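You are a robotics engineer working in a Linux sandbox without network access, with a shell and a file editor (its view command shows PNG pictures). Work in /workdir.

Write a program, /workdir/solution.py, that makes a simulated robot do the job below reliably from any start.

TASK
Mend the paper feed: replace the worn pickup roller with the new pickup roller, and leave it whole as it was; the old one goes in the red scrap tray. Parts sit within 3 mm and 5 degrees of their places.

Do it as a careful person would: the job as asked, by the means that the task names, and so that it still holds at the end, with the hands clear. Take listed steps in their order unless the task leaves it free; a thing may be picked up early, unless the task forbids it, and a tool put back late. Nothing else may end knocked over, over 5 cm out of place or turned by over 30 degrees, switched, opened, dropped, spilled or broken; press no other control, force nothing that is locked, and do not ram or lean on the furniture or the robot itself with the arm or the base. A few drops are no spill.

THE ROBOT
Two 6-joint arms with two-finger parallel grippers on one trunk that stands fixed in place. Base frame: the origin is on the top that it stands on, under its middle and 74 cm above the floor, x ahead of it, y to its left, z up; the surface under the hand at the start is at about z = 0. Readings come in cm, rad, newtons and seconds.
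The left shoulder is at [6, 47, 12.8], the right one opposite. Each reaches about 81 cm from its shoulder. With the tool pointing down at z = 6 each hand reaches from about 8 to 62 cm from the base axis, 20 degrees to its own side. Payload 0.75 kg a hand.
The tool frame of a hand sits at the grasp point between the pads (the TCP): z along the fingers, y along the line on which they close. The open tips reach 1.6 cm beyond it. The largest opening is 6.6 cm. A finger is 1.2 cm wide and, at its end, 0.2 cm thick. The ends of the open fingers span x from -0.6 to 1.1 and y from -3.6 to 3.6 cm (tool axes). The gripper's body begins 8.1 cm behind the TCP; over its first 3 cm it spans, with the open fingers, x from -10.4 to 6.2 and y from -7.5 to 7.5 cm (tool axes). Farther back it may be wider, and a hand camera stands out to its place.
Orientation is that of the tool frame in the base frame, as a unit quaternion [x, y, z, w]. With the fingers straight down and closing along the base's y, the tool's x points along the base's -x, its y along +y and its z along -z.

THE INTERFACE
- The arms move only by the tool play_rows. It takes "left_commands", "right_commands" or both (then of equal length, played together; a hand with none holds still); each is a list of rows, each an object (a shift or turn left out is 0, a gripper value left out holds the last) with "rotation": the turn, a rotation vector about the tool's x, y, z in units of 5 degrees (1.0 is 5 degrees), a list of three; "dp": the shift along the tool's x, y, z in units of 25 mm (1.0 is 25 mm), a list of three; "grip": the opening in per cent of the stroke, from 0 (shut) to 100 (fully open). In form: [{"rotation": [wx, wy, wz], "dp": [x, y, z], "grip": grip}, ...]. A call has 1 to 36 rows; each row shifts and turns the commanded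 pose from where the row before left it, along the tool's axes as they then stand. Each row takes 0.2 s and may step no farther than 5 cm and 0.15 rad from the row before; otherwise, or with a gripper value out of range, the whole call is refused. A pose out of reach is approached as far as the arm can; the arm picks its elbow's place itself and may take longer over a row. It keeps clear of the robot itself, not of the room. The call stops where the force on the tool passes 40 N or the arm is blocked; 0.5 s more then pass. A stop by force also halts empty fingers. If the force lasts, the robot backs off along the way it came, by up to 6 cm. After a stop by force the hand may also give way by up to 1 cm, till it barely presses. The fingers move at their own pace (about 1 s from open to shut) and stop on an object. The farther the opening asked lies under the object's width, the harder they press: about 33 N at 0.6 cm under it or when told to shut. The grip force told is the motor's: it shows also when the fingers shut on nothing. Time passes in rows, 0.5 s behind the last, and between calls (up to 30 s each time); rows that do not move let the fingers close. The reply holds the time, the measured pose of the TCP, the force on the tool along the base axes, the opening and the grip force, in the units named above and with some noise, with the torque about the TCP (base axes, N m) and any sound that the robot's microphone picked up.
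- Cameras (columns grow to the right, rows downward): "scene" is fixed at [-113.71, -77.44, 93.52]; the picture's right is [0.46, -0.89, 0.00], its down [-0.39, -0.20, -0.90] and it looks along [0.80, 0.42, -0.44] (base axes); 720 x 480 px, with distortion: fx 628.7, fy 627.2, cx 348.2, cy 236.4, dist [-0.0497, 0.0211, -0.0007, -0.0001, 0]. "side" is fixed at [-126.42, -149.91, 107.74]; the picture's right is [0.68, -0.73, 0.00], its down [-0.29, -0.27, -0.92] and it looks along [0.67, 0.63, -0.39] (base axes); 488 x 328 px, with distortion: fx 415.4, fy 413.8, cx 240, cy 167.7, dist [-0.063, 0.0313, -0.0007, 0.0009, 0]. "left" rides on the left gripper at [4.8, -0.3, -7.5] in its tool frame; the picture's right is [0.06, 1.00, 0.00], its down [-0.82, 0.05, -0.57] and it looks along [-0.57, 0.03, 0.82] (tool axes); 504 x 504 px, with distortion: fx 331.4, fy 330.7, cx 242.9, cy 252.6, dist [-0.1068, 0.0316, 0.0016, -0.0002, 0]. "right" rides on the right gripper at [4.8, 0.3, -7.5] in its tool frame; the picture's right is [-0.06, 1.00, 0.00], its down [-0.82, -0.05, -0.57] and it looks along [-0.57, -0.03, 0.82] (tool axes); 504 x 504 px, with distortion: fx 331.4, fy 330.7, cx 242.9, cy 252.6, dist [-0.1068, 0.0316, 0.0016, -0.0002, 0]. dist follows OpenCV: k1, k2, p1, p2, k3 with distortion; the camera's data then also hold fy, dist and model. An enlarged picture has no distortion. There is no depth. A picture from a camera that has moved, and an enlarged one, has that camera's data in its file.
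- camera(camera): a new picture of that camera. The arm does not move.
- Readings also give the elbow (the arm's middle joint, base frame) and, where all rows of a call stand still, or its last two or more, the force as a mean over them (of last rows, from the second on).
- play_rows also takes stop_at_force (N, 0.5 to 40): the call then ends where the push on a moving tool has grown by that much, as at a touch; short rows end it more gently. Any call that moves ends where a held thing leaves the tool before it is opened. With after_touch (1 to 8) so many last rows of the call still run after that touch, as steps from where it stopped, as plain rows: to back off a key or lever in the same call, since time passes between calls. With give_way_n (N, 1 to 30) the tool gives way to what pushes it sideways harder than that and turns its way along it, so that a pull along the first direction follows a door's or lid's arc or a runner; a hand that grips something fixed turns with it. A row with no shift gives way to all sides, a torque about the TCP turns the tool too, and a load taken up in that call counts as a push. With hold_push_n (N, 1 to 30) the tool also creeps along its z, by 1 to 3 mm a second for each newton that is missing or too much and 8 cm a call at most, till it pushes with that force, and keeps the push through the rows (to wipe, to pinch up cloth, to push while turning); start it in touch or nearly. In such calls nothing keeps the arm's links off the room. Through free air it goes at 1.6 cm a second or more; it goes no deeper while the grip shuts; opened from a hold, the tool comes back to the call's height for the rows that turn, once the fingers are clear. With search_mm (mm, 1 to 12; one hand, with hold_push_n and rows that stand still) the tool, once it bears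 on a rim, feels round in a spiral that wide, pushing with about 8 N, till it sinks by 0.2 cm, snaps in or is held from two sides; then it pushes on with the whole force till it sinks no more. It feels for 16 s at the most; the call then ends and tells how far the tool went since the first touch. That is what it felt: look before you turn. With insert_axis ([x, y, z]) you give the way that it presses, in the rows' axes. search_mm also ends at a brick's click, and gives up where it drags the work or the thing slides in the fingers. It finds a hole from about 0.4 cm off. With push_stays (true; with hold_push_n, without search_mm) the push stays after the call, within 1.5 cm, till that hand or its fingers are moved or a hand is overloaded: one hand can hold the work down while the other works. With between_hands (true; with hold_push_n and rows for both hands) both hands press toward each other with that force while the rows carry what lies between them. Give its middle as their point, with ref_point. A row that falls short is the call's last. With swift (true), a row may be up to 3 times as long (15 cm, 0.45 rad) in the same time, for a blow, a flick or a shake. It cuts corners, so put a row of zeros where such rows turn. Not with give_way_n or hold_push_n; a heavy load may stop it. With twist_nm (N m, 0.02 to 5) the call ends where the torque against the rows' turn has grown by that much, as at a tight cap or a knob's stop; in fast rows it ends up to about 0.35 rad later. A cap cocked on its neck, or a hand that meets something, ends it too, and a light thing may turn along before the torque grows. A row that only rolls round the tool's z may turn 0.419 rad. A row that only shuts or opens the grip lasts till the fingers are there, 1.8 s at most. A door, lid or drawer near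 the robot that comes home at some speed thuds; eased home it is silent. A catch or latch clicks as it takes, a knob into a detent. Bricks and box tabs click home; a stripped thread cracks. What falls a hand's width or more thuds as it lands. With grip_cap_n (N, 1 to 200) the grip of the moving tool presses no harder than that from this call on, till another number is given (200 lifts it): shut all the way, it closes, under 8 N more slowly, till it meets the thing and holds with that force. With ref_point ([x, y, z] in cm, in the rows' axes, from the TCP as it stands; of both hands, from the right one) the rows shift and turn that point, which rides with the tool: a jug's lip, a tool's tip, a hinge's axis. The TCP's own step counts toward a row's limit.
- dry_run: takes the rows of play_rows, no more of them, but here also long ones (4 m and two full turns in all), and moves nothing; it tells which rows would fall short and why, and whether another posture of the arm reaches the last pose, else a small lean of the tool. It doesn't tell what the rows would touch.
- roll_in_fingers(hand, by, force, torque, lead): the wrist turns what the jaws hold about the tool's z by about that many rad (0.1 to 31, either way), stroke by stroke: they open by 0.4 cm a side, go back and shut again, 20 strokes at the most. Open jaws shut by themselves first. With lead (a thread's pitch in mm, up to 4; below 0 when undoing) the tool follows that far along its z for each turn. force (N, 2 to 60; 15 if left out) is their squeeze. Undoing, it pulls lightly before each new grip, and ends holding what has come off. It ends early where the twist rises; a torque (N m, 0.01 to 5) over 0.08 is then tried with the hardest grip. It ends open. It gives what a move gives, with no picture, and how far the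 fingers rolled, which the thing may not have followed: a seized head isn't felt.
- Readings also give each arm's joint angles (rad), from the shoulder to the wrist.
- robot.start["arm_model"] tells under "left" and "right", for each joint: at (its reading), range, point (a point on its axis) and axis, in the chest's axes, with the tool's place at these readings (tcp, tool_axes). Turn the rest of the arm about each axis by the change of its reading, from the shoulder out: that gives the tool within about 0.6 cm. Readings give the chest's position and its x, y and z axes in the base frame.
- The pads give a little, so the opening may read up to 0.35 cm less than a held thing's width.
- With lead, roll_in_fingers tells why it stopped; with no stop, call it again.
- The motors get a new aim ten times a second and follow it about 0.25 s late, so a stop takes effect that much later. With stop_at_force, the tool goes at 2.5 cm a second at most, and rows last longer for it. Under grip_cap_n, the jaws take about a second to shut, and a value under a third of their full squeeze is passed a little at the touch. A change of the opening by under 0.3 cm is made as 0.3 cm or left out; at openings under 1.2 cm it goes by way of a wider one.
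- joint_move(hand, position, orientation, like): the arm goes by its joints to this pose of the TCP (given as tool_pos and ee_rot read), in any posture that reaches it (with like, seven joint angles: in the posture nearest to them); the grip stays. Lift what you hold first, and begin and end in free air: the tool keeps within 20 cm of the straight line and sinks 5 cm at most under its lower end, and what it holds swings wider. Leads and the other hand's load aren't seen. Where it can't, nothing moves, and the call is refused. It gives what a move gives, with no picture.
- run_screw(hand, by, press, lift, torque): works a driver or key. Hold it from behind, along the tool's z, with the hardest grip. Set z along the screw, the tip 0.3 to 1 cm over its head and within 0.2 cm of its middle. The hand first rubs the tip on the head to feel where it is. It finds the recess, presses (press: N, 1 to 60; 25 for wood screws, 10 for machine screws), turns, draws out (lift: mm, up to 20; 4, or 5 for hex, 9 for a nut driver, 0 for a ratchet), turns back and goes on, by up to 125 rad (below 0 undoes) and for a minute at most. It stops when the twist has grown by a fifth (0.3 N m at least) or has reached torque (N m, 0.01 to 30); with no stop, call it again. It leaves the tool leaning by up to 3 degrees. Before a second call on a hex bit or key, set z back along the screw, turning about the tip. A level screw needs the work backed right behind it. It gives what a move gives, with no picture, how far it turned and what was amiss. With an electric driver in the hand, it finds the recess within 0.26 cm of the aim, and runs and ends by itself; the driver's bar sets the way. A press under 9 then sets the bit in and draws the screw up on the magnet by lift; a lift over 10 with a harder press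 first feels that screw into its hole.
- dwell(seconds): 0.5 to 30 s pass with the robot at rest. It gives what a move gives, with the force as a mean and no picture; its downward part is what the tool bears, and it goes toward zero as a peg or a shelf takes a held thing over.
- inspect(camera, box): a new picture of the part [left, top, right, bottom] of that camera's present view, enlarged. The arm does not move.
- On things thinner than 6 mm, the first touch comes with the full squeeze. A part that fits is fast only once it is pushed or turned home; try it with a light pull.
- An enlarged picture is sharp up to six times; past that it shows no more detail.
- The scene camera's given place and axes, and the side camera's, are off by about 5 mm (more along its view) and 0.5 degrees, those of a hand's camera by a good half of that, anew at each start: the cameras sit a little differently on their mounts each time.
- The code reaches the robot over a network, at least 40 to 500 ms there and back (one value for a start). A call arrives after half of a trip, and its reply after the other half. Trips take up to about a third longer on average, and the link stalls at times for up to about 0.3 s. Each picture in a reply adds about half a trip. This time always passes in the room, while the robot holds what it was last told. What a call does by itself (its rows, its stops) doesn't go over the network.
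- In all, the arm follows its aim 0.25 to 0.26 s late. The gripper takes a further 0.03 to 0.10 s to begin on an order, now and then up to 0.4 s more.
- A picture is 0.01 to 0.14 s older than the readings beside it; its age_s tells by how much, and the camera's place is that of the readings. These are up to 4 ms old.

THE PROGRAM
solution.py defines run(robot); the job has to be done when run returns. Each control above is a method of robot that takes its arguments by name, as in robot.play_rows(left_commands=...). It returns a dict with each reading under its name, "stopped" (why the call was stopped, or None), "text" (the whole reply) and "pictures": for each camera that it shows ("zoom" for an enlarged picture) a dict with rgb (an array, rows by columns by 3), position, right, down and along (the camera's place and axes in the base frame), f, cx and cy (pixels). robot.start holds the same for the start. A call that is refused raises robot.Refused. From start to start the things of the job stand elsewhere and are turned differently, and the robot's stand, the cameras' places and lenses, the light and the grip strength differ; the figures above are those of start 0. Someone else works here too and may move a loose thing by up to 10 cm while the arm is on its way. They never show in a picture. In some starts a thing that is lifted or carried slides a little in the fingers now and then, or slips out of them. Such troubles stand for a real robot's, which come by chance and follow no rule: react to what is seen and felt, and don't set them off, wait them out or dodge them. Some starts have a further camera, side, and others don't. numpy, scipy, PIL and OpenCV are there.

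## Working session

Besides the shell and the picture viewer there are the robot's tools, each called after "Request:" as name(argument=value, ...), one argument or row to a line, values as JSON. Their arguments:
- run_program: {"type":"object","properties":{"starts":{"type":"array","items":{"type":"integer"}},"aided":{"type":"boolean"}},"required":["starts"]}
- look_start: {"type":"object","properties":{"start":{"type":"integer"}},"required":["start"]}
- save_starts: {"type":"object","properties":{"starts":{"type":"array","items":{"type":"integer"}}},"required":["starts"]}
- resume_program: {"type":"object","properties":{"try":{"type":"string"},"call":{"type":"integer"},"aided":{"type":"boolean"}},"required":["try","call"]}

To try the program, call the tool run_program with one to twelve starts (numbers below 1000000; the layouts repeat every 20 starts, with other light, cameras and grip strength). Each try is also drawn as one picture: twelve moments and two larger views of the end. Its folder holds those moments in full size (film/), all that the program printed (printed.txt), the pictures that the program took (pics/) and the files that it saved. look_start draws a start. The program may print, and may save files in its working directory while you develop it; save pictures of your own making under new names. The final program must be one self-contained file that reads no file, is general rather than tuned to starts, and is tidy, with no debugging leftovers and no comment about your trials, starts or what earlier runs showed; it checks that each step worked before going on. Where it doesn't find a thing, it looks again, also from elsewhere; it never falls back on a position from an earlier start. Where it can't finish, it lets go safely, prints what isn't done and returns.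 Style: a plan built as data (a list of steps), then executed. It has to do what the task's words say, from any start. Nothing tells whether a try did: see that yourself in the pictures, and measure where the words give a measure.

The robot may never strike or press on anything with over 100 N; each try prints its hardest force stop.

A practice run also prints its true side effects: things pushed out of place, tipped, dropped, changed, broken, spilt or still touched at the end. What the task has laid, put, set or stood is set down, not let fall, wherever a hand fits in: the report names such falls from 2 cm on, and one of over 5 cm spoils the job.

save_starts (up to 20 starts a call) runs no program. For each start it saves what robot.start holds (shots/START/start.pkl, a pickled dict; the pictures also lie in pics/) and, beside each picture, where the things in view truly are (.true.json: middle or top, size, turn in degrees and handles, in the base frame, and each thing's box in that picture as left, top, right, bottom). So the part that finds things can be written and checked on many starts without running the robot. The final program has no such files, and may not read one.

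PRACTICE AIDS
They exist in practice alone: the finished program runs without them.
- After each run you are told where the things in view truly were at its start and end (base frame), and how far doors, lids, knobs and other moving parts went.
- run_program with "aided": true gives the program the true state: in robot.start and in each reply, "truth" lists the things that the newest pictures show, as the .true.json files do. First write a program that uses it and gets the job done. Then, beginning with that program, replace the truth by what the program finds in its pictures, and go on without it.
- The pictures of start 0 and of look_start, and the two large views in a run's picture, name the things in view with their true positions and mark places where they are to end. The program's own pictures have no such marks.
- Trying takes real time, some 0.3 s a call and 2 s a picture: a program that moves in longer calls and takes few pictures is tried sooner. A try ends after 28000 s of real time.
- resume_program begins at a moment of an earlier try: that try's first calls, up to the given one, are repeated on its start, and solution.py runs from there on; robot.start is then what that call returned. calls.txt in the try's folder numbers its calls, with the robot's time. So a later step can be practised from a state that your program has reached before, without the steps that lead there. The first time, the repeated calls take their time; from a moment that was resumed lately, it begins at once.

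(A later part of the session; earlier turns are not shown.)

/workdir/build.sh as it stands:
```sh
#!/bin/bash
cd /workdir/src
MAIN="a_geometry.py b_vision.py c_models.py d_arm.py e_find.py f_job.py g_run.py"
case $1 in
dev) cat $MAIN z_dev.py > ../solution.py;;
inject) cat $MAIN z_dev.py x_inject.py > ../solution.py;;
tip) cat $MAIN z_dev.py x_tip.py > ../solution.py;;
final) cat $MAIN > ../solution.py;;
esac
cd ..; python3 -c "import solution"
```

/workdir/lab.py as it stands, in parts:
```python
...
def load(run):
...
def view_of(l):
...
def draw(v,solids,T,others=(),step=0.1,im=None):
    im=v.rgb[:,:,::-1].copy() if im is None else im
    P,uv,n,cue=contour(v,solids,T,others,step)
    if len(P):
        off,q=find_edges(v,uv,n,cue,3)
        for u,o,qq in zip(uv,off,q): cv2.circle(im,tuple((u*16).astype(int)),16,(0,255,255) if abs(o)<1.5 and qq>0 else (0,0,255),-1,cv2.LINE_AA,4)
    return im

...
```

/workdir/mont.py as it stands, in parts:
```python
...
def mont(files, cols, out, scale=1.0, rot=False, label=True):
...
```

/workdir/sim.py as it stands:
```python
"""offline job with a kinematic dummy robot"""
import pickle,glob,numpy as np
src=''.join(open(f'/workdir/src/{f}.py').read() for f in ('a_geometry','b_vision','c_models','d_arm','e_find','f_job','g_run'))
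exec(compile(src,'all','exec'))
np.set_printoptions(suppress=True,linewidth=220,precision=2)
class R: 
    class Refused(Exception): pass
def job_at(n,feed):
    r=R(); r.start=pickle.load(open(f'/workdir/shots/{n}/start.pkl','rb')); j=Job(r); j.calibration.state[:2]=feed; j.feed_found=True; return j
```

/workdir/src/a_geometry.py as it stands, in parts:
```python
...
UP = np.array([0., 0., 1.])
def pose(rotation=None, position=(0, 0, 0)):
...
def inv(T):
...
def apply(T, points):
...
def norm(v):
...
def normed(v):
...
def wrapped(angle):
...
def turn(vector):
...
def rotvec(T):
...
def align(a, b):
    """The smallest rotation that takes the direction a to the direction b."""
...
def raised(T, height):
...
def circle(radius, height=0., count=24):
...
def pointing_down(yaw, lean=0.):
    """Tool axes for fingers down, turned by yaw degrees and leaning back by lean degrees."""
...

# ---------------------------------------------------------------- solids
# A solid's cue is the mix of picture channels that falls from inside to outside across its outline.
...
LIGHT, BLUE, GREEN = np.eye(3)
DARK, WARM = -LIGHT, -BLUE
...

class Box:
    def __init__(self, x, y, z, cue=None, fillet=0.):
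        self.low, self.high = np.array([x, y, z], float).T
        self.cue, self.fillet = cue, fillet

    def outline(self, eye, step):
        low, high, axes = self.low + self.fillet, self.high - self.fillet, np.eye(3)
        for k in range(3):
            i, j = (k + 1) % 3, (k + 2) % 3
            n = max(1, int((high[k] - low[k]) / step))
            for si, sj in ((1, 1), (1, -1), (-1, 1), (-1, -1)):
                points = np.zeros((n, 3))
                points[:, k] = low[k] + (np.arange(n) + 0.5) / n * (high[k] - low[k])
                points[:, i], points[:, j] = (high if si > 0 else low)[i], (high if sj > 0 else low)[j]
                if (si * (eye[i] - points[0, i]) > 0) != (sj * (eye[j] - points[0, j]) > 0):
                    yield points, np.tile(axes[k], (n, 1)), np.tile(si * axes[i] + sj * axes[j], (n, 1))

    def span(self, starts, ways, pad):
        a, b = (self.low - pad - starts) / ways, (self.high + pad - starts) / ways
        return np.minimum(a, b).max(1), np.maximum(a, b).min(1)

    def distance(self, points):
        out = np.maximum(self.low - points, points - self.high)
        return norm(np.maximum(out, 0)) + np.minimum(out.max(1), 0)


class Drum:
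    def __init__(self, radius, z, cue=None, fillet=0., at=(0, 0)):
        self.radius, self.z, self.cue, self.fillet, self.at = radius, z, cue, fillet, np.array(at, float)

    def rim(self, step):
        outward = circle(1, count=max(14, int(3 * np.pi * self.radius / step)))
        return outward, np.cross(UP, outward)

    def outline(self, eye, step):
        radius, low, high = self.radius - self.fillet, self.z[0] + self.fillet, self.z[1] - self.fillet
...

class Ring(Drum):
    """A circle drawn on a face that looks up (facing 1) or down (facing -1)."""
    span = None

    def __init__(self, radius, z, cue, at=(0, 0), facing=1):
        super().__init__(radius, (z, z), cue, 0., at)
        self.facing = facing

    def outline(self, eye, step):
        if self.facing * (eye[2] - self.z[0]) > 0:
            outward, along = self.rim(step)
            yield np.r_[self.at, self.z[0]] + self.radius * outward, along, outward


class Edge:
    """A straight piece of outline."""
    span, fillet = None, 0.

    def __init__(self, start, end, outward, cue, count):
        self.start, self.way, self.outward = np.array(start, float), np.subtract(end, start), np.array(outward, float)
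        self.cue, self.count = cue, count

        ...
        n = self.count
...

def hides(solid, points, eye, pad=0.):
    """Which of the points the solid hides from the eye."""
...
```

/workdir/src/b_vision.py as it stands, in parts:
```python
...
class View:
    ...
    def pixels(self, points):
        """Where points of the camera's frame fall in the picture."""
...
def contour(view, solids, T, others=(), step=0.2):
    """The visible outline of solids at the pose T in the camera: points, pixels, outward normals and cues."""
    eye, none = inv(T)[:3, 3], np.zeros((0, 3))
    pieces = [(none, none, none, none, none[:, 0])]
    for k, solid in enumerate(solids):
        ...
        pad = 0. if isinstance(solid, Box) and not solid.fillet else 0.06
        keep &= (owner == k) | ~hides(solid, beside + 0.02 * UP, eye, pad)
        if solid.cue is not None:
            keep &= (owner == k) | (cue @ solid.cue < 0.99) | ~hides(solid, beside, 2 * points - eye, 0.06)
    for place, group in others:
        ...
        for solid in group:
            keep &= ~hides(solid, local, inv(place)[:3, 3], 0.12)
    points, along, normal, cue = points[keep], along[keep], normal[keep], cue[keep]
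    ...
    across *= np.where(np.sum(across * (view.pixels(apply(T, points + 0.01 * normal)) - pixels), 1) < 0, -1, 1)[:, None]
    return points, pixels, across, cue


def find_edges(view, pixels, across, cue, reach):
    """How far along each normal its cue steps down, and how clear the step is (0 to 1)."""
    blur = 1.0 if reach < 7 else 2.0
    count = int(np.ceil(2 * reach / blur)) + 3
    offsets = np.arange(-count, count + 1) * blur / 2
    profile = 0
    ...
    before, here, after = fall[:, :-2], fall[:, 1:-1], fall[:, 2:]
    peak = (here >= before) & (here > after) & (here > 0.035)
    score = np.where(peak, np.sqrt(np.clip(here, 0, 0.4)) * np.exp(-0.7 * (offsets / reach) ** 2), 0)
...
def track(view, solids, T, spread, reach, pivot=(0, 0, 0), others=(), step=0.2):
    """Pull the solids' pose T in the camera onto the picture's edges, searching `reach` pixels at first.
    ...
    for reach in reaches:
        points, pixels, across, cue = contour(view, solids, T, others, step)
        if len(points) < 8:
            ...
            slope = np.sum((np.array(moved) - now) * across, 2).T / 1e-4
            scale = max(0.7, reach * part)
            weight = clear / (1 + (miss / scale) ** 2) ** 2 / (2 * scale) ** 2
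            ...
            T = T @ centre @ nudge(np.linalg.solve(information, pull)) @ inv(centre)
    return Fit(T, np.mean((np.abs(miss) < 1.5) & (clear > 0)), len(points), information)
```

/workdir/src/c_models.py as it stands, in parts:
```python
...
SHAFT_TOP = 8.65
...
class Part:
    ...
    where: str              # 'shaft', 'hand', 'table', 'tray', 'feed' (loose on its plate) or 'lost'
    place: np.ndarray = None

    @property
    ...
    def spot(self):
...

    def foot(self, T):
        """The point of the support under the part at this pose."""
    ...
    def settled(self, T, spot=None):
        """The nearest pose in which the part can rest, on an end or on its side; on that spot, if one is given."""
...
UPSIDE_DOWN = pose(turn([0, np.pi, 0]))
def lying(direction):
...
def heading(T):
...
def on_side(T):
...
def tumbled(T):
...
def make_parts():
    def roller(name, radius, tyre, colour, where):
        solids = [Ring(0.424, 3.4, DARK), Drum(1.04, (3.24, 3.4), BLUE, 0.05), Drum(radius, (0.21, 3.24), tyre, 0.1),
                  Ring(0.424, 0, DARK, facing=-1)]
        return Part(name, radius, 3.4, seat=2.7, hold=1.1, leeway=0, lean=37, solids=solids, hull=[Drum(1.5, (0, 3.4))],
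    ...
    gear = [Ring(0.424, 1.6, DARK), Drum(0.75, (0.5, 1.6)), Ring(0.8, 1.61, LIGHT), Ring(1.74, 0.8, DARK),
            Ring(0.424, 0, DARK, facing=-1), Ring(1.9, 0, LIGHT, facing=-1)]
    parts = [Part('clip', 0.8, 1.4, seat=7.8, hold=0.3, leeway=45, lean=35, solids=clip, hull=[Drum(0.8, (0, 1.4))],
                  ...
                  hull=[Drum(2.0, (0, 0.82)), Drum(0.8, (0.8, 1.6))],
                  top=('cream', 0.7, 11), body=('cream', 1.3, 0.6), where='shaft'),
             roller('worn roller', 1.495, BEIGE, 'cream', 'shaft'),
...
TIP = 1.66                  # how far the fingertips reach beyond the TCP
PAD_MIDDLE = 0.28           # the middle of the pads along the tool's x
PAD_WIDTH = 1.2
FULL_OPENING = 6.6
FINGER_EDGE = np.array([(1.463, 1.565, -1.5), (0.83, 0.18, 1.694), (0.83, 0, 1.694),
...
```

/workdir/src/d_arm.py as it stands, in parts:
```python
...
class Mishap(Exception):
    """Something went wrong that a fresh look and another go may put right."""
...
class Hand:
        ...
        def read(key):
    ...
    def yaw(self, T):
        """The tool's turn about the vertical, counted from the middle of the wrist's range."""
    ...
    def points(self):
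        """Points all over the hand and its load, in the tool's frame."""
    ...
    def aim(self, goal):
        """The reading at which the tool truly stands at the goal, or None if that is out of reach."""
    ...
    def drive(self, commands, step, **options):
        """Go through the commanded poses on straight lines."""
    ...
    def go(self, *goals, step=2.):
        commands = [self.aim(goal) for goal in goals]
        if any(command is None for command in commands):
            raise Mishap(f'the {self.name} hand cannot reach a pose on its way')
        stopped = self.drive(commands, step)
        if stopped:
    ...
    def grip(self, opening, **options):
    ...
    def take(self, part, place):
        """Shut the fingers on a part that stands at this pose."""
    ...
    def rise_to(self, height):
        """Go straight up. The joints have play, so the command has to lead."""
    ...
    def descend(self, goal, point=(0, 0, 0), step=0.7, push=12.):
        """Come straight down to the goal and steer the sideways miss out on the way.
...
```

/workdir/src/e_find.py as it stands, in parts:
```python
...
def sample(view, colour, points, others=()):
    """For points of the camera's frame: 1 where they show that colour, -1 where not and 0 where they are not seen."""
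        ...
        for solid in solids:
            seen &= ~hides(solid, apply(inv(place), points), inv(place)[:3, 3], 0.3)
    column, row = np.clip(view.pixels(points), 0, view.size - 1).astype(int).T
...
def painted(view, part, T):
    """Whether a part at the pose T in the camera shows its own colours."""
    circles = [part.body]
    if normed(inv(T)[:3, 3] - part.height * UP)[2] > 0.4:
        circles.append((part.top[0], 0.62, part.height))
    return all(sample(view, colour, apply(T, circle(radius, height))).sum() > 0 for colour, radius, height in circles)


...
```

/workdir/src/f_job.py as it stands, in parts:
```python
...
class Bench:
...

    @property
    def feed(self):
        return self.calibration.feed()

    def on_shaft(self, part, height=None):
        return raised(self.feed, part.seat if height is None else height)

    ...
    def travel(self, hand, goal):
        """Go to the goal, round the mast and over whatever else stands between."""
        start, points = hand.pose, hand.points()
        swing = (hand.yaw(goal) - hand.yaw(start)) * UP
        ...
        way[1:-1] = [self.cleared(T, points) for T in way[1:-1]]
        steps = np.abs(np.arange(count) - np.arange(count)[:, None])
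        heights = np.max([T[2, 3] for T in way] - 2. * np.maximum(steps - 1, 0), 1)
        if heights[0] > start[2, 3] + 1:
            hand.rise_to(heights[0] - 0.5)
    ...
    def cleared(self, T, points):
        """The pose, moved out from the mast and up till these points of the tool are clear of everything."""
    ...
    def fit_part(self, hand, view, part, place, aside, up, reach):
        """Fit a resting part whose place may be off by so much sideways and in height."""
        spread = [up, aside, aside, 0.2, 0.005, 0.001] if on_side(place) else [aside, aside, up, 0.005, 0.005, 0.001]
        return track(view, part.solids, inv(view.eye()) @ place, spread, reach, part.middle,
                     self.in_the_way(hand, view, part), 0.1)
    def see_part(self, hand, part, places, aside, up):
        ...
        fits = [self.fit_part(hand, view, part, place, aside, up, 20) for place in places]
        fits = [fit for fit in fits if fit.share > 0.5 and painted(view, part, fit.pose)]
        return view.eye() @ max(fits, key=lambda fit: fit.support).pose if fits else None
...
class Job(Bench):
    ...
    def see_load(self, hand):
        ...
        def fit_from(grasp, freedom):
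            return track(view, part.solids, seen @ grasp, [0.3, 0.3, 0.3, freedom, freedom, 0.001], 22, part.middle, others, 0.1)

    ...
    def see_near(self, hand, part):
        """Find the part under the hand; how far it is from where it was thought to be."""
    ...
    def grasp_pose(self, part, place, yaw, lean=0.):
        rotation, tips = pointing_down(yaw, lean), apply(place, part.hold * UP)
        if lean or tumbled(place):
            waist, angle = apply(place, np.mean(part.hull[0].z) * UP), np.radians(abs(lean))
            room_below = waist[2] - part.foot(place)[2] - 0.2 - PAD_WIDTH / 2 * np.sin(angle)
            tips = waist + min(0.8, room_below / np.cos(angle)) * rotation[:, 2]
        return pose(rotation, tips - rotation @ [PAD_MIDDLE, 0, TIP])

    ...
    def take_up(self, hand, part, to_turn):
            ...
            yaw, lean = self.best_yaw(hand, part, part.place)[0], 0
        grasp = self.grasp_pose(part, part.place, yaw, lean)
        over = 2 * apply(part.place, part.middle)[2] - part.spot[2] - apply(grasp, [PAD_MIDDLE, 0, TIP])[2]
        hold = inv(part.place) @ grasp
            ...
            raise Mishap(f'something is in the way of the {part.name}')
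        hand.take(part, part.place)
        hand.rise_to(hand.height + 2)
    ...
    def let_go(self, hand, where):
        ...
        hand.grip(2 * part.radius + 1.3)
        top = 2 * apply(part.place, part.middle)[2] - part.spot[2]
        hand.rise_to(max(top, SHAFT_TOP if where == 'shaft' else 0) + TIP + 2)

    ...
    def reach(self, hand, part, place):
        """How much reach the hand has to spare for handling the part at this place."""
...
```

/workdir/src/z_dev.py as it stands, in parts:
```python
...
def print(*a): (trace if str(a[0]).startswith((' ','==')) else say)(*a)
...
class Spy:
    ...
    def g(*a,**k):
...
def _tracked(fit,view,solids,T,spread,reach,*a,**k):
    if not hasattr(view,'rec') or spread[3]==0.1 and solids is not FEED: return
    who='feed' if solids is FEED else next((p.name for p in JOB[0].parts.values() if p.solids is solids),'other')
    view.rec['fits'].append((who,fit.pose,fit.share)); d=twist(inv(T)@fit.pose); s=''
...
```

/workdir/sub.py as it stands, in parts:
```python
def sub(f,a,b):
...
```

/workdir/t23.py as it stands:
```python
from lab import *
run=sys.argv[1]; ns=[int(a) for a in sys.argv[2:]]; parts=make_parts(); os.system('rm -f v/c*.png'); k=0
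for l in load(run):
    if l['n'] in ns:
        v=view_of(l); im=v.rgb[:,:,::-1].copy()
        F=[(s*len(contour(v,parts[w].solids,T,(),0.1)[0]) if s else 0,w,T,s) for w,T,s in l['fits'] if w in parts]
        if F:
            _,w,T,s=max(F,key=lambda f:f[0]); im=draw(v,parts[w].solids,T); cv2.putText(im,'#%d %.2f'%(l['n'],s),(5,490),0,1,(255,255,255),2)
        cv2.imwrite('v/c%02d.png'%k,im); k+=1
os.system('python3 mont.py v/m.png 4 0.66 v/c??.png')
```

View /workdir/v/m.png

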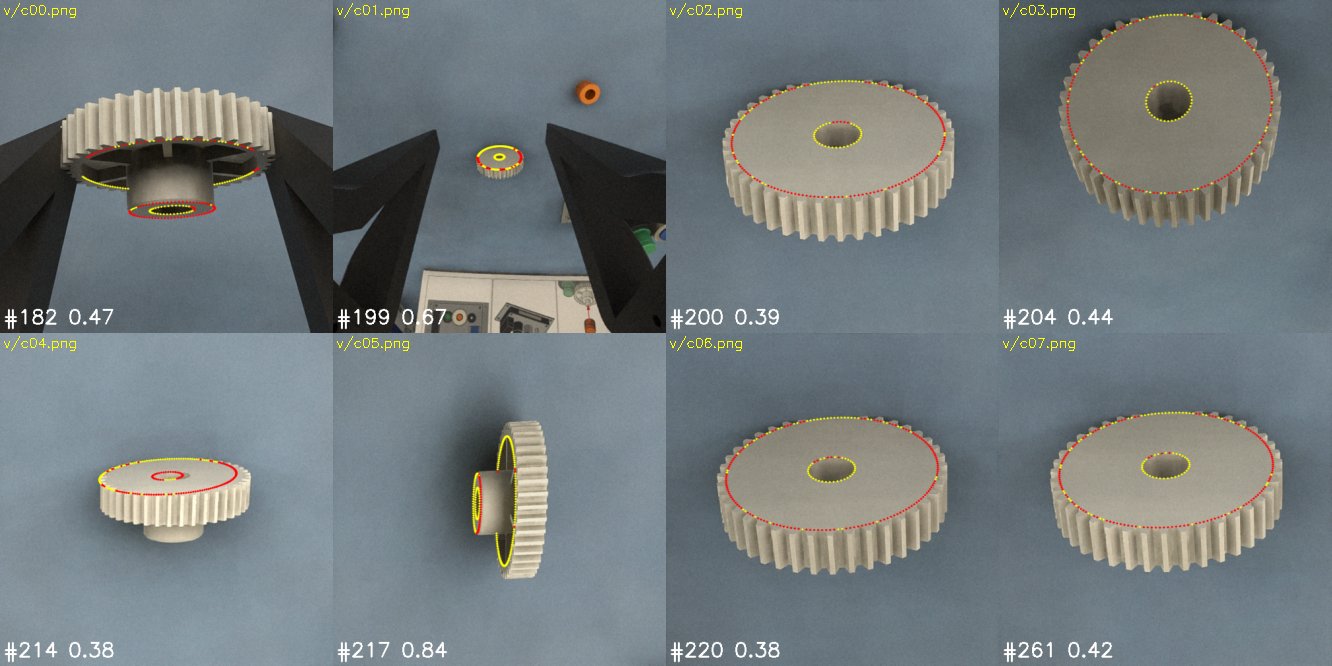

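```bash
cd /workdir && grep -E "^#(207|211|21[4-7]) " runs/020_start4/texts.txt | sed -E 's/left_[a-z_ ]+: (\[[^]]*\]|[0-9.]+) \| //g' | cut -c1-420; python3 - <<'EOF'
from sim import *
j=job_at(4,[34,-4.4]); print(j.hands[0].chain.limits)
EOF
ls runs/020_start4/film; grep -E "^21[3-8]|^ *21[3-8]" runs/020_start4/calls.txt | cut -c1-300; python3 t23.py runs/020_start4 208 212 213 218
```

```text
#207 time: 263.6 | right_tool_pos: [25.04, -18.67, 11.1] | right_ee_rot: [0.839, -0.544, -0.006, 0.003] | right_force: [4.0, 5.9, -0.7] | right_ft_torque: [-0.18, 0.07, 0.03] | right_grip_width: 5.24 | right_grip_force: 0.0 | right_joint angles: [0.97, 0.023, 0.0, 1.944, 0.014, 1.182, -1.026] | right_elbow: [9.71, -41.5, 42.72] | right joints allow a turn about the tool's z of: [4.014, -1.92] | chest position: [-0.01
#211 time: 269.6 | right_tool_pos: [21.61, -12.91, 8.18] | right_ee_rot: [0.779, -0.506, 0.324, 0.182] | right_force: [-0.9, -6.6, 0.1] | right_ft_torque: [0.19, 0.06, 0.02] | right_grip_width: 5.75 | right_grip_force: 0.1 | right_joint angles: [1.374, 0.527, 0.0, 1.497, -0.456, 1.738, -0.546] | right_elbow: [10.0, -27.18, 35.7] | right joints allow a turn about the tool's z of: [3.491, -2.443] | chest position: [-0.
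#214 time: 272.4 | right_tool_pos: [21.32, -12.64, 7.12] | right_ee_rot: [0.647, -0.582, 0.472, -0.14] | right_force: [-0.2, 4.7, -0.1] | right_ft_torque: [-0.1, -0.02, -0.1] | right_grip_width: 5.75 | right_grip_force: 0.0 | right_joint angles: [1.574, 0.471, 0.0, 1.806, -0.885, 1.52, 0.264] | right_elbow: [5.91, -28.1, 36.8] | right joints allow a turn about the tool's z of: [2.793, -3.316] | chest position: [-0.01
#215 time: 273.8 | right_tool_pos: [21.3, -12.65, 6.98] | right_ee_rot: [-0.536, 0.596, -0.513, 0.307] | right_force: [0.8, 1.3, 3.3] | right_ft_torque: [0.03, 0.17, 0.03] | right_grip_width: 5.71 | right_grip_force: 0.0 | right_joint angles: [1.644, 0.541, 0.0, 1.89, -1.101, 1.583, 0.724] | right_elbow: [4.51, -26.5, 35.41] | right joints allow a turn about the tool's z of: [2.269, -3.665] | chest position: [-0.01, 
#216 time: 274.8 | right_tool_pos: [21.18, -12.88, 6.3] | right_ee_rot: [-0.474, 0.593, -0.533, 0.374] | right_force: [-0.4, -0.3, 5.2] | right_ft_torque: [0.08, 0.43, 0.1] | right_grip_width: 5.75 | right_grip_force: 0.1 | right_joint angles: [1.665, 0.621, 0.0, 1.897, -1.173, 1.66, 0.934] | right_elbow: [3.9, -24.81, 33.7] | right joints allow a turn about the tool's z of: [2.094, -4.014] | chest position: [-0.01, 
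#217 time: 275.7 | right_tool_pos: [20.63, -12.95, 6.94] | right_ee_rot: [-0.451, 0.577, -0.548, 0.404] | right_force: [-5.7, -7.8, 22.5] | right_ft_torque: [0.05, 2.29, 0.67] | right_grip_width: 5.75 | right_grip_force: 0.0 | right_joint angles: [1.686, 0.646, 0.0, 1.897, -1.204, 1.723, 0.986] | right_elbow: [3.38, -24.3, 33.21] | right joints allow a turn about the tool's z of: [1.92, -4.014] | chest position: [-0.
[[-3.05  3.05]
 [-1.82  1.22]
 [ 0.03  3.11]
 [-3.05  3.05]
 [-1.83  2.2 ]
 [-3.05  3.05]]
00_0s.png
01_22s.png
02_41s.png
03_63s.png
04_80s.png
05_102s.png
06_121s.png
07_143s.png
08_174s.png
09_219s.png
10_265s.png
11_299s.png
213 270.1 s inspect
214 272.4 s play_rows
215 273.8 s play_rows
216 274.8 s play_rows
217 275.7 s play_rows
218 275.8 s camera
```

View /workdir/v/m.png

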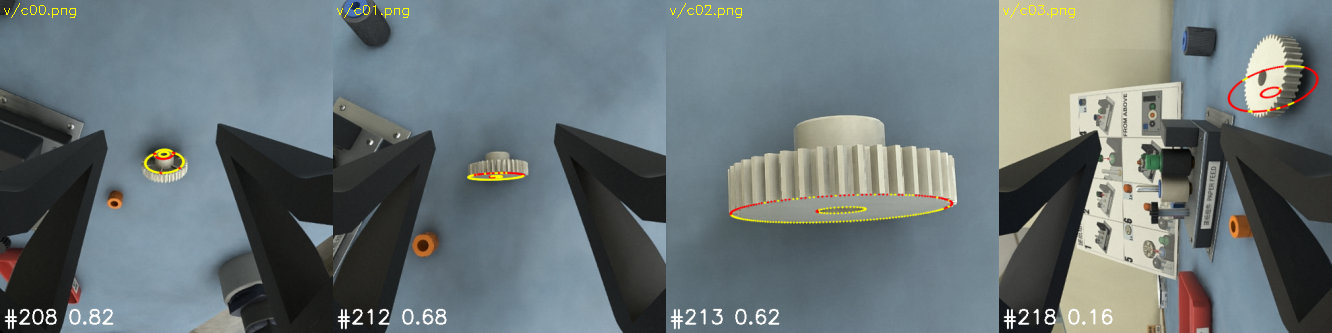

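```bash
cd /workdir && cat > /tmp/p3.py <<'EOF'
from sub import sub
# --- rough outlines
sub('a_geometry.py', """class Box:
    def __init__""", """class Solid:
    fillet = 0.     # the radius of its edges
    rough = 0.      # how far its true outline strays from the modelled one

    def hides(self, points, eye, pad):
        \"\"\"Which of the points it hides from the eye.\"\"\"
        ways = eye - points
        enter, leave = self.span(points, np.where(np.abs(ways) < 1e-9, 1e-9, ways), pad)
        return (leave > np.maximum(enter + 1e-4, 0.01)) & (enter < 1)


class Line(Solid):
    \"\"\"A mere piece of outline, which hides nothing.\"\"\"

    def hides(self, points, eye, pad):
        return np.zeros(len(points), bool)


class Box(Solid):
    def __init__""")
sub('a_geometry.py', "class Drum:\n", "class Drum(Solid):\n")
sub('a_geometry.py', """class Ring(Drum):
    \"\"\"A circle drawn on a face that looks up (facing 1) or down (facing -1).\"\"\"
    span = None
""", """class Teeth(Drum):
    rough = 0.09


class Ring(Line, Drum):
    \"\"\"A circle drawn on a face that looks up (facing 1) or down (facing -1).\"\"\"
""")
sub('a_geometry.py', """class Edge:
    \"\"\"A straight piece of outline.\"\"\"
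    span, fillet = None, 0.

""", """class Edge(Line):
""")
s=open('src/a_geometry.py').read(); i=s.index('def hides(solid'); open('src/a_geometry.py','w').write(s[:i].rstrip()+'\n\n\n')
sub('b_vision.py', "~hides(solid, beside + 0.02 * UP, eye, pad)", "~solid.hides(beside + 0.02 * UP, eye, pad)")
sub('b_vision.py', "~hides(solid, beside, 2 * points - eye, 0.06)", "~solid.hides(beside, 2 * points - eye, 0.06)")
sub('b_vision.py', "~hides(solid, local, inv(place)[:3, 3], 0.12)", "~solid.hides(local, inv(place)[:3, 3], 0.12)")
sub('e_find.py', "~hides(solid, apply(inv(place), points), inv(place)[:3, 3], 0.3)", "~solid.hides(apply(inv(place), points), inv(place)[:3, 3], 0.3)")
sub('b_vision.py', """    \"\"\"The visible outline of solids at the pose T in the camera: points, pixels, outward normals and cues.\"\"\"""",
"""    \"\"\"The visible outline of solids at the pose T in the camera.

    It is given as points, with their pixels, outward normals in the picture, cues and roughness in pixels.
    \"\"\"""")
sub('b_vision.py', "pieces = [(none, none, none, none, none[:, 0])]", "pieces = [(none, none, none, none, np.zeros(0, int))]")
sub('b_vision.py', """    return points, pixels, across, cue
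""", """    rough = np.array([solid.rough for solid in solids])[owner[keep]] * view.focal[0] / norm(points - eye)
    return points, pixels, across, cue, rough
""")
sub('b_vision.py', "def find_edges(view, pixels, across, cue, reach):", "def find_edges(view, pixels, across, cue, rough, reach):")
sub('b_vision.py', """    count = int(np.ceil(2 * reach / blur)) + 3
""", """    reach = reach + rough[:, None]
    count = int(np.ceil(2 * reach.max() / blur)) + 3
""")
sub('b_vision.py', "peak = (here >= before) & (here > after) & (here > 0.035)", "peak = (here >= before) & (here > after) & (here > 0.035) & (np.abs(offsets) < reach + blur / 2)")
sub('b_vision.py', "points, pixels, across, cue = contour(", "points, pixels, across, cue, rough = contour(")
sub('b_vision.py', "find_edges(view, pixels, across, cue, reach)\n        target", "find_edges(view, pixels, across, cue, rough, reach)\n        target")
sub('b_vision.py', "scale = max(0.7, reach * part)", "scale = max(0.7, reach * part) + rough / 2")
sub('b_vision.py', "(np.abs(miss) < 1.5)", "(np.abs(miss) < 1.5 + rough)")
# --- the gear's flank
sub('c_models.py', """    place: np.ndarray = None
""", """    flank: tuple = ()       # what the cameras follow besides when it has fallen
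    place: np.ndarray = None
""")
sub('c_models.py', """    def foot(self, T):""", """    def shape(self, T):
        return [*self.solids, *self.flank] if self.where == 'lost' or tumbled(T) else self.solids

    def foot(self, T):""")
sub('c_models.py', """            Ring(0.424, 0, DARK, facing=-1), Ring(1.9, 0, LIGHT, facing=-1)]""", """            Ring(0.424, 0, DARK, facing=-1)]""")
sub('c_models.py', """body=('cream', 1.3, 0.6), where='shaft'),""", """body=('cream', 1.3, 0.6), where='shaft',
                  flank=(Teeth(1.97, (0, 0.79), WARM), Drum(0.79, (0.85, 1.59), WARM))),""")
sub('f_job.py', "return track(view, part.solids, inv(view.eye()) @ place,", "return track(view, part.shape(place), inv(view.eye()) @ place,")
sub('f_job.py', """            return track(view, part.solids, seen @ grasp, [0.3, 0.3, 0.3, freedom, freedom, 0.001], 22, part.middle, others, 0.1)""",
"""            spread = [0.3, 0.3, 0.3, freedom, freedom, 0.001]
            return track(view, part.shape(tool @ hand.grasp), seen @ grasp, spread, 22, part.middle, others, 0.1)""")
sub('f_job.py', "spread = [up, aside, aside, 0.2, 0.005, 0.001] if on_side(place)", "spread = [0.02, aside, aside, 0.2, 0.005, 0.001] if on_side(place)")
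sub('f_job.py', "if fit.share > 0.5 and painted(view, part, fit.pose)]", "if fit.share > 0.5 and fit.count > 40 and painted(view, part, fit.pose)]")
sub('e_find.py', """    \"\"\"Whether a part at the pose T in the camera shows its own colours.\"\"\"
    circles = [part.body]
    if normed(inv(T)[:3, 3] - part.height * UP)[2] > 0.4:
        circles.append((part.top[0], 0.62, part.height))
    return all(sample(view, colour, apply(T, circle(radius, height))).sum() > 0 for colour, radius, height in circles)
""", """    \"\"\"Whether a part at the pose T in the camera shows its own colours on what faces up.\"\"\"
    place, (colour, radius, height) = view.eye() @ T, part.body
    if on_side(place):
        marks = [(colour, apply(place, part.waist) + circle(0.25, part.radius - 0.1))]
    else:
        marks = [(colour, apply(place, circle(radius, height)))]
    if not tumbled(place):
        marks.append((part.top[0], apply(place, circle(0.62, part.height))))
    return all(sample(view, colour, apply(inv(view.eye()), points)).sum() > 0 for colour, points in marks)
""")
sub('c_models.py', """    @property
    def span(self):""", """    @property
    def waist(self):
        return np.mean(self.hull[0].z) * UP

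    @property
    def span(self):""")
# --- grasping a lying part
sub('f_job.py', """        rotation, tips = pointing_down(yaw, lean), apply(place, part.hold * UP)
        if lean or tumbled(place):
            waist, angle = apply(place, np.mean(part.hull[0].z) * UP), np.radians(abs(lean))""",
"""        \"\"\"The tool's pose for taking the part at this place. The fingers close across its axis.\"\"\"
        if on_side(place):
            yaw += (np.degrees(heading(place)) - yaw + 90) % 180 - 90
        rotation, tips = pointing_down(yaw, lean), apply(place, part.hold * UP)
        if lean or tumbled(place):
            waist, angle = apply(place, part.waist), np.radians(abs(lean))""")
a=open('src/f_job.py').read(); i=a.index("        grasp = self.grasp_pose(part, part.place, yaw, lean)\n        over ="); j=a.index("        hand.take(part, part.place)")
sub('f_job.py', a[i:j], """
        def over(height):
            \"\"\"The grasp, raised till the fingertips are that far above the part.\"\"\"
            grasp = self.grasp_pose(part, part.place, yaw, lean)
            return raised(grasp, part.summit + height - apply(grasp, PADS)[2])

        hand.grip(2 * part.radius + 1.8)
        self.travel(hand, over(3))
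        if self.see_near(hand, part) > 1.2:
            return
        hand.descend(over(0.8))
        if self.see_near(hand, part) > 0.5:
            hand.rise_to(hand.height + 2)
            return
        grasp = self.grasp_pose(part, part.place, yaw, lean)
        if not hand.descend(grasp) and hand.height > grasp[2, 3] + 0.4:
            raise Mishap(f'something is in the way of the {part.name}')
""")
sub('c_models.py', """    def shape(self, T):""", """    @property
    def summit(self):
        return 2 * apply(self.place, self.middle)[2] - self.spot[2]

    def shape(self, T):""")
sub('f_job.py', """        top = 2 * apply(part.place, part.middle)[2] - part.spot[2]
        hand.rise_to(max(top, SHAFT_TOP""", """        hand.rise_to(max(part.summit, SHAFT_TOP""")
sub('f_job.py', "tips - rotation @ [PAD_MIDDLE, 0, TIP])", "tips - rotation @ PADS)")
sub('c_models.py', """PAD_WIDTH = 1.2
""", """PADS = np.array([PAD_MIDDLE, 0, TIP])
PAD_WIDTH = 1.2
""")
# --- travel upright
a=open('src/f_job.py').read(); i=a.index("        start, points = hand.pose, hand.points()"); j=a.index("        steps = np.abs(")
sub('f_job.py', a[i:j], """        way, points = way_between(hand.pose, goal, hand.yaw(goal) - hand.yaw(hand.pose)), hand.points()
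        way[1:-1] = [self.cleared(T, points) for T in way[1:-1]]
""")
sub('f_job.py', """        steps = np.abs(np.arange(count) - np.arange(count)[:, None])""", """        steps = np.abs(np.arange(len(way)) - np.arange(len(way))[:, None])""")
sub('f_job.py', "if heights[0] > start[2, 3] + 1:", "if heights[0] > hand.height + 1:")
sub('a_geometry.py', """# ---------------------------------------------------------------- solids""", """def way_between(start, goal, swing):
    \"\"\"Close-set tool poses on a straight line that swing about the vertical, with the fingers down between its ends.\"\"\"
    leans = [rotvec(align(-UP, T[:3, 2])) for T in (start, goal)]
    first, last = (turn(-lean) @ T[:3, :3] for lean, T in zip(leans, (start, goal)))
    shift, leans = goal[:3, 3] - start[:3, 3], [first.T @ leans[0], last.T @ leans[1]]
    count = int(max(norm(shift[:2]) / 2, abs(swing) / 0.15, norm(leans).sum() / 0.15)) + 1

    def at(k):
        lean = sum(lean * max(0, 1 - 0.15 * steps / (norm(lean) + 1e-9)) for lean, steps in zip(leans, (k, count - k)))
        return pose(turn(k / count * swing * UP) @ first @ turn(lean), start[:3, 3] + k / count * shift)

    return [start, *map(at, range(1, count)), goal]


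# ---------------------------------------------------------------- solids""")
sub('d_arm.py', """        commands = [self.aim(goal) for goal in goals]
        if any(command is None for command in commands):
            raise Mishap(f'the {self.name} hand cannot reach a pose on its way')
        stopped = self.drive(commands, step)""", """        commands = [self.aim(goal) for goal in goals]
        if commands[-1] is None:
            raise Mishap(f'the {self.name} hand cannot reach its goal')
        stopped = self.drive([goal if command is None else command for goal, command in zip(goals, commands)], step)""")
EOF
PYTHONPATH=. python3 /tmp/p3.py && sed -i 's/P,uv,n,cue=contour/P,uv,n,cue,ro=contour/; s/find_edges(v,uv,n,cue,3)/find_edges(v,uv,n,cue,ro,3)/; s/for u,o,qq in zip(uv,off,q): cv2.circle(im,tuple((u\*16).astype(int)),16,(0,255,255) if abs(o)<1.5 and/for u,o,qq,r in zip(uv,off,q,ro): cv2.circle(im,tuple((u*16).astype(int)),16,(0,255,255) if abs(o)<1.5+r and/' lab.py
sed -i "s/if p.solids is solids),'other')/if p.solids[0] is solids[0]),'other')/" src/z_dev.py
cat > t24.py <<'EOF'
# refit logged gear views with the present model, from perturbed true poses
from lab import *
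parts=make_parts(); g=parts['gear']; g.where='lost'; os.system('rm -f v/c*.png'); k=0
for run,ns in (('runs/020_start0',(199,200,204,214,217,220)),('runs/020_start4',(208,209,212,213))):
  for l in load(run):
    if l['n'] in ns:
        v=view_of(l); t=l['truth']['feed gear']; c=np.array(t['centre'])+np.r_[l['feed'][:2,3]-({'0':[29,-9.4],'4':[34,-4.4]}[run[-1]]),0]; c[2]=1.95
        h=np.radians(t['yaw']-90); res=[]
        for way in [np.eye(4),UPSIDE_DOWN]+[lying(h+d) for d in np.radians([12,-12,45,90,180])]:
            P=g.settled(way,np.r_[c[:2],0]+[0.15,-0.1,0]); spread=[0.02,.5,.5,.2,.005,.001] if on_side(P) else [.5,.5,.4,.005,.005,.001]
            f=track(v,g.shape(P),inv(v.eye())@P,spread,20,g.middle,(),0.1); W=v.eye()@f.pose; res.append((f.support,f,W))
        s,f,W=max(res,key=lambda r:r[0])
        print(l['n'],[int(r[0]) for r in res],'share %.2f'%f.share,apply(W,g.middle)-c,'head %.1f'%np.degrees(wrapped(heading(W)-h)),painted(v,g,f.pose))
        cv2.imwrite('v/c%02d.png'%k,draw(v,g.shape(W),f.pose)); k+=1
os.system('python3 mont.py v/m.png 5 0.55 v/c??.png')
EOF
python3 t24.py
```

```text
199 [-248, -43, 178, 175, 164, -246, -72] share 0.86 [-0.189  0.106  0.003] head 4.4 True
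200 [-274, -82, 106, 58, -192, -352, -341] share 0.72 [-0.188  0.06   0.003] head 0.5 True
204 [-401, -96, 13, 21, -164, -271, -398] share 0.54 [-0.197 -0.018  0.   ] head -6.5 True
214 [-312, -166, 92, 96, -189, -203, -348] share 0.68 [-0.11   0.047  0.003] head 2.1 True
217 [-360, -164, 265, 265, -160, -194, -102] share 0.78 [-0.058  0.06  -0.001] head -0.1 True
220 [-260, -76, 110, 58, -196, -312, -334] share 0.72 [-0.174  0.059  0.003] head 0.4 True
208 [-228, -122, 369, 369, 367, -121, 84] share 0.90 [-0.201  0.278  0.007] head -0.8 True
209 [-398, -103, -303, -259, -341, -281, -180] share 0.29 [ 0.047 -0.221 -0.938] head 161.4 False
212 [-276, -96, 198, 192, -97, -125, -306] share 0.89 [-0.338  0.184  0.006] head -0.4 True
213 [-356, -140, -53, -121, -194, -166, -420] share 0.39 [0.011 0.04  0.   ] head 10.4 True
```

View /workdir/v/m.png

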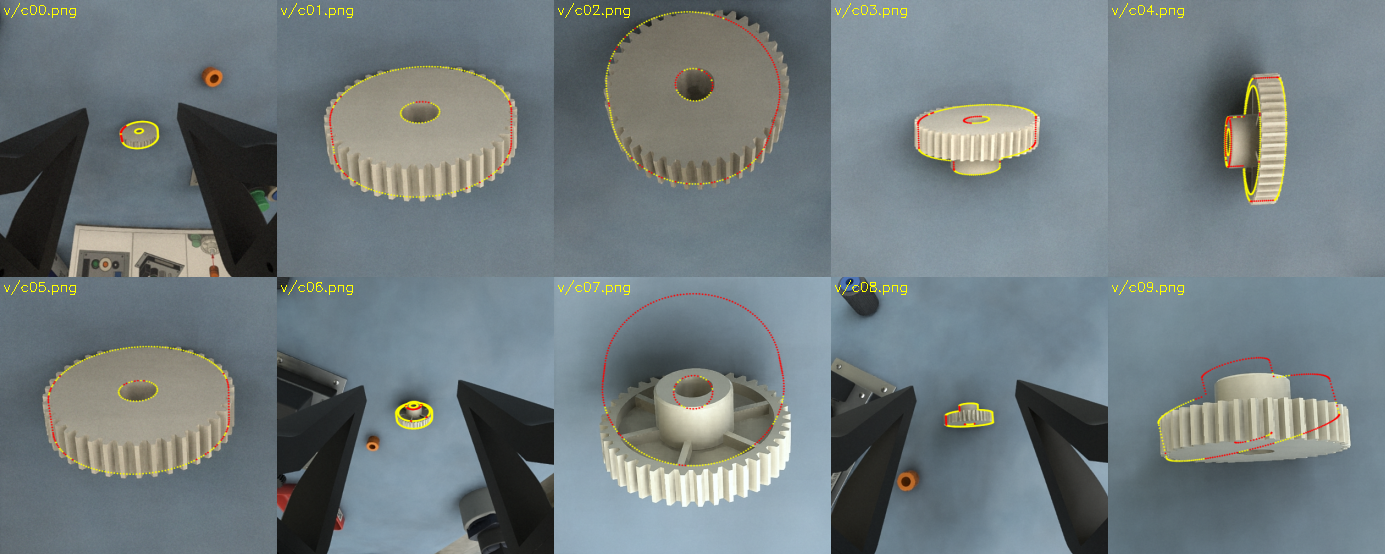

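```bash
cd /workdir && sed -i 's/Teeth(1.97, (0, 0.79), WARM)/Teeth(2.04, (0, 0.79), WARM)/; s/    rough = 0.09/    rough = 0.1/' src/c_models.py src/a_geometry.py && sed -i 's/+\[0.15,-0.1,0\]/+[-0.15,0.12,0]/' t24.py && python3 t24.py && python3 - <<'EOF'
from sim import *
j=job_at(4,[34,-4.4]); h=j.hands[0]
a=pose(pointing_down(-62,44),[21,-13,14]); b=pose(pointing_down(90,-37),[13,-14,31])
for T in way_between(a,b,h.yaw(b)-h.yaw(a)): print(T[:3,3],T[:3,2],round(np.degrees(h.yaw(T))),h.aim(T) is not None)
EOF
./build.sh tip
```

```text
199 [-221, -34, 253, 253, 253, -256, 23] share 1.00 [-0.203  0.045  0.005] head 0.0 True
200 [-403, -79, 243, 243, -169, -362, -316] share 0.98 [-0.188  0.055  0.006] head 0.2 True
204 [-376, 67, 215, 251, -71, -268, -319] share 1.00 [-0.205  0.105  0.012] head -0.2 True
214 [-369, -167, 221, 217, -208, -206, -278] share 0.90 [-0.105  0.043  0.004] head 0.5 True
217 [-363, -183, 332, 332, -188, -200, -126] share 0.84 [-0.058  0.059 -0.   ] head -0.1 True
220 [-285, -84, 241, 239, -185, -409, -301] share 0.98 [-0.174  0.054  0.005] head 0.1 True
208 [-159, 15, 375, 373, 374, -121, 175] share 0.90 [-0.2    0.278  0.006] head -1.0 True
209 [-392, -105, 336, 336, -341, -276, -122] share 0.86 [-0.231  0.29   0.003] head -1.2 True
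212 [-264, -105, 233, 233, -164, -133, -154] share 0.95 [-0.312  0.195  0.007] head -1.1 True
213 [-397, -159, 198, 204, -195, -165, -400] share 0.89 [-0.307  0.203  0.01 ] head -1.4 True
[ 21. -13.  14.] [-0.33  0.61 -0.72] -102 True
[ 20.56 -13.06  14.94] [-0.34  0.47 -0.82] -94 True
[ 20.11 -13.11  15.89] [-0.32  0.32 -0.89] -85 True
[ 19.67 -13.17  16.83] [-0.25  0.19 -0.95] -77 True
[ 19.22 -13.22  17.78] [-0.15  0.08 -0.99] -68 True
[ 18.78 -13.28  18.72] [-0.02  0.01 -1.  ] -60 True
[ 18.33 -13.33  19.67] [ 0. -0. -1.] -51 True
[ 17.89 -13.39  20.61] [ 0.  0. -1.] -43 True
[ 17.44 -13.44  21.56] [ 0.  0. -1.] -35 True
[ 17.  -13.5  22.5] [ 0.  0. -1.] -26 True
[ 16.56 -13.56  23.44] [ 0.  0. -1.] -18 True
[ 16.11 -13.61  24.39] [ 0.  0. -1.] -9 True
[ 15.67 -13.67  25.33] [ 0.  0. -1.] -1 True
[ 15.22 -13.72  26.28] [ 0.  0. -1.] 8 True
[ 14.78 -13.78  27.22] [ 0.03  0.04 -1.  ] 16 True
[ 14.33 -13.83  28.17] [ 0.08  0.18 -0.98] 25 True
[ 13.89 -13.89  29.11] [ 0.1   0.32 -0.94] 33 True
[ 13.44 -13.94  30.06] [ 0.07  0.47 -0.88] 41 True
[ 13. -14.  31.] [ 0.   0.6 -0.8] 50 True
```

Request:
run_program(
  starts=[0,4,9],
  aided=true,
)

```text
start 0: the program ran to its end; ended at 2480 s after 2417 calls; force stops 0; side effects: none; picture: runs/021_start0/film.png
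truly, at the start (base frame, cm): brake roller middle [29.0, -12.6, 4.4], turned -90.0 degrees; new pickup roller middle [13.6, -7.1, 1.7], turned 142.0 degrees; feed gear middle [29.0, -9.4, 6.9], turned -90.0 degrees; green shaft clip middle [29.0, -12.5, 6.9], turned -90.0 degrees; orange shaft clip middle [29.0, -9.4, 8.5], turned -90.0 degrees; worn pickup roller middle [29.0, -9.4, 4.4], turned -90.0 degrees; red scrap tray top [28.7, 12.8, 0.4], turned -77.0 degrees; scrap tray middle [28.7, 12.8, 1.2], turned -77.0 degrees; leaflet middle [55.6, -18.9, 13.3], turned -98.0 degrees
truly, at the end (base frame, cm): brake roller middle [29.0, -12.6, 4.4], turned -90.0 degrees; new pickup roller middle [13.6, -7.1, 1.7], turned 142.0 degrees; feed gear middle [22.6, -25.7, 0.8], turned 11.0 degrees; green shaft clip middle [29.0, -12.5, 6.9], turned -90.0 degrees; orange shaft clip middle [16.6, -17.8, 0.7], turned 167.0 degrees; worn pickup roller middle [10.4, -22.2, 1.5], turned 120.0 degrees; red scrap tray top [28.7, 12.8, 0.4], turned -77.0 degrees; scrap tray middle [28.7, 12.8, 1.2], turned -77.0 degrees; leaflet middle [55.6, -18.9, 13.3], turned -98.0 degrees
#70 TIP clip lean -36
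#90   now 90 true 90
#107 TIP clip lean -36
#126   now 180 true 180
#142 TIP gear lean -43
#163   now 90 true 90
#181 TIP gear lean -44
#201   now 180 true 180
#257 TIP worn roller lean 2
#277   now 0 true 0
#295 TIP worn roller lean -37
#317   now 90 true 90
#731 put the worn roller in the scrap tray: the worn roller did not get to the tray
#1155 put the worn roller in the scrap tray: the worn roller did not get to the tray
#1572 put the worn roller in the scrap tray: the worn roller did not get to the tray
#1986 put the worn roller in the scrap tray: the worn roller did not get to the tray
#2413 put the worn roller in the scrap tray: the worn roller did not get to the tray
#2417 Not done: put the worn roller in the scrap tray; tip new; fit the new roller; put the gear back; put the clip back and press it home; take the hands away.
#2417 cpu 395.43135498099997

start 4: the program ran to its end; ended at 3063 s after 2672 calls; force stops 0; side effects: none; picture: runs/021_start4/film.png
truly, at the start (base frame, cm): brake roller middle [34.0, -7.6, 4.4], turned -90.0 degrees; new pickup roller middle [38.9, -20.3, 1.7], turned -172.0 degrees; feed gear middle [34.0, -4.4, 6.9], turned -90.0 degrees; green shaft clip middle [34.0, -7.6, 6.9], turned -90.0 degrees; orange shaft clip middle [34.0, -4.4, 8.5], turned -90.0 degrees; worn pickup roller middle [34.0, -4.4, 4.4], turned -90.0 degrees; red scrap tray top [29.7, 14.9, 0.4], turned -63.0 degrees; scrap tray middle [29.7, 14.9, 1.2], turned -63.0 degrees; leaflet middle [60.7, 6.5, 13.3], turned -77.0 degrees
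truly, at the end (base frame, cm): brake roller middle [34.0, -7.6, 4.4], turned -90.0 degrees; new pickup roller middle [17.2, -6.2, 1.7], turned -149.0 degrees; feed gear middle [22.5, -13.6, 0.8], turned 116.0 degrees; green shaft clip middle [34.0, -7.6, 6.9], turned -90.0 degrees; orange shaft clip middle [24.6, -6.7, 0.7], turned -79.0 degrees; worn pickup roller middle [29.7, 15.0, 1.9], turned 179.0 degrees; red scrap tray top [29.7, 14.9, 0.4], turned -63.0 degrees; scrap tray middle [29.7, 14.9, 1.2], turned -63.0 degrees
#72 TIP clip lean 2
#95   now 0 true 0
#113 TIP clip lean -36
#135   now 90 true 86
#153 TIP clip lean -37
#176   now 180 true 180
#192 TIP gear lean -43
#215   now 90 true 90
#235 TIP gear lean 46
#258   now 180 true 180
#313 TIP worn roller lean 2
#334   now 0 true 0
#353 TIP worn roller lean -35
#377   now 90 true 90
#390 put the worn roller in the scrap tray: the worn roller is not where it was
#466 TIP new roller lean -35
#486   now 90 true 90
#506 TIP new roller lean -35
#524   now 180 true 180
#954 fit the new roller: the new roller did not get to the shaft
#1377 fit the new roller: the new roller did not get to the shaft
#1802 fit the new roller: the new roller did not get to the shaft
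#2232 fit the new roller: the new roller did not get to the shaft
#2667 fit the new roller: the new roller did not get to the shaft
#2672 Not done: fit the new roller; put the gear back; put the clip back and press it home; take the hands away.
#2672 cpu 477.1836047

start 9: the program ran to its end; ended at 2532 s after 2522 calls; force stops 0; side effects: none; picture: runs/021_start9/film.png
truly, at the start (base frame, cm): brake roller middle [29.0, -17.6, 4.4], turned -90.0 degrees; new pickup roller middle [35.7, -28.7, 1.7], turned -13.0 degrees; feed gear middle [29.0, -14.4, 6.9], turned -90.0 degrees; green shaft clip middle [29.0, -17.5, 6.9], turned -90.0 degrees; orange shaft clip middle [29.0, -14.4, 8.5], turned -90.0 degrees; worn pickup roller middle [29.0, -14.4, 4.4], turned -90.0 degrees; red scrap tray top [27.6, 13.6, 0.4], turned -124.0 degrees; box of gel pens middle [63.0, 41.0, 1.3], turned -82.0 degrees; leaflet middle [60.8, -12.9, 13.3], turned -88.0 degrees; ream of copy paper middle [60.8, -67.3, 7.5], turned 2.0 degrees; ream of copy paper middle [61.0, -67.0, 2.5], turned -2.0 degrees; scrap tray middle [27.6, 13.6, 1.2], turned -124.0 degrees
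truly, at the end (base frame, cm): brake roller middle [29.0, -17.6, 4.4], turned -90.0 degrees; new pickup roller middle [15.1, -7.3, 1.7], turned -33.0 degrees; feed gear middle [16.7, -21.6, 0.8], turned 131.0 degrees; green shaft clip middle [29.0, -17.5, 6.9], turned -90.0 degrees; orange shaft clip middle [18.8, -13.6, 0.7], turned 58.0 degrees; worn pickup roller middle [27.8, 13.7, 1.9], turned 0.0 degrees; red scrap tray top [27.6, 13.5, 0.4], turned -124.0 degrees; scrap tray middle [27.6, 13.5, 1.2], turned -124.0 degrees; leaflet middle [60.8, -12.9, 13.3], turned -88.0 degrees
#68 TIP clip lean -34
#90   now 90 true 86
#107 TIP clip lean -33
#129   now 180 true 180
#144 TIP gear lean -43
#167   now 90 true 90
#185 TIP gear lean 45
#206   now 180 true 180
#262 TIP worn roller lean -36
#285   now 90 true 90
#298 put the worn roller in the scrap tray: the worn roller is not where it was
#373 TIP new roller lean -35
#397   now 90 true 90
#416 TIP new roller lean 39
#437   now 180 true 0
#851 fit the new roller: the new roller did not get to the shaft
#1270 fit the new roller: the new roller did not get to the shaft
#1688 fit the new roller: the new roller did not get to the shaft
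#2105 fit the new roller: the new roller did not get to the shaft
#2518 fit the new roller: the new roller did not get to the shaft
#2522 Not done: fit the new roller; put the gear back; put the clip back and press it home; take the hands away.
#2522 cpu 302.25682884
```

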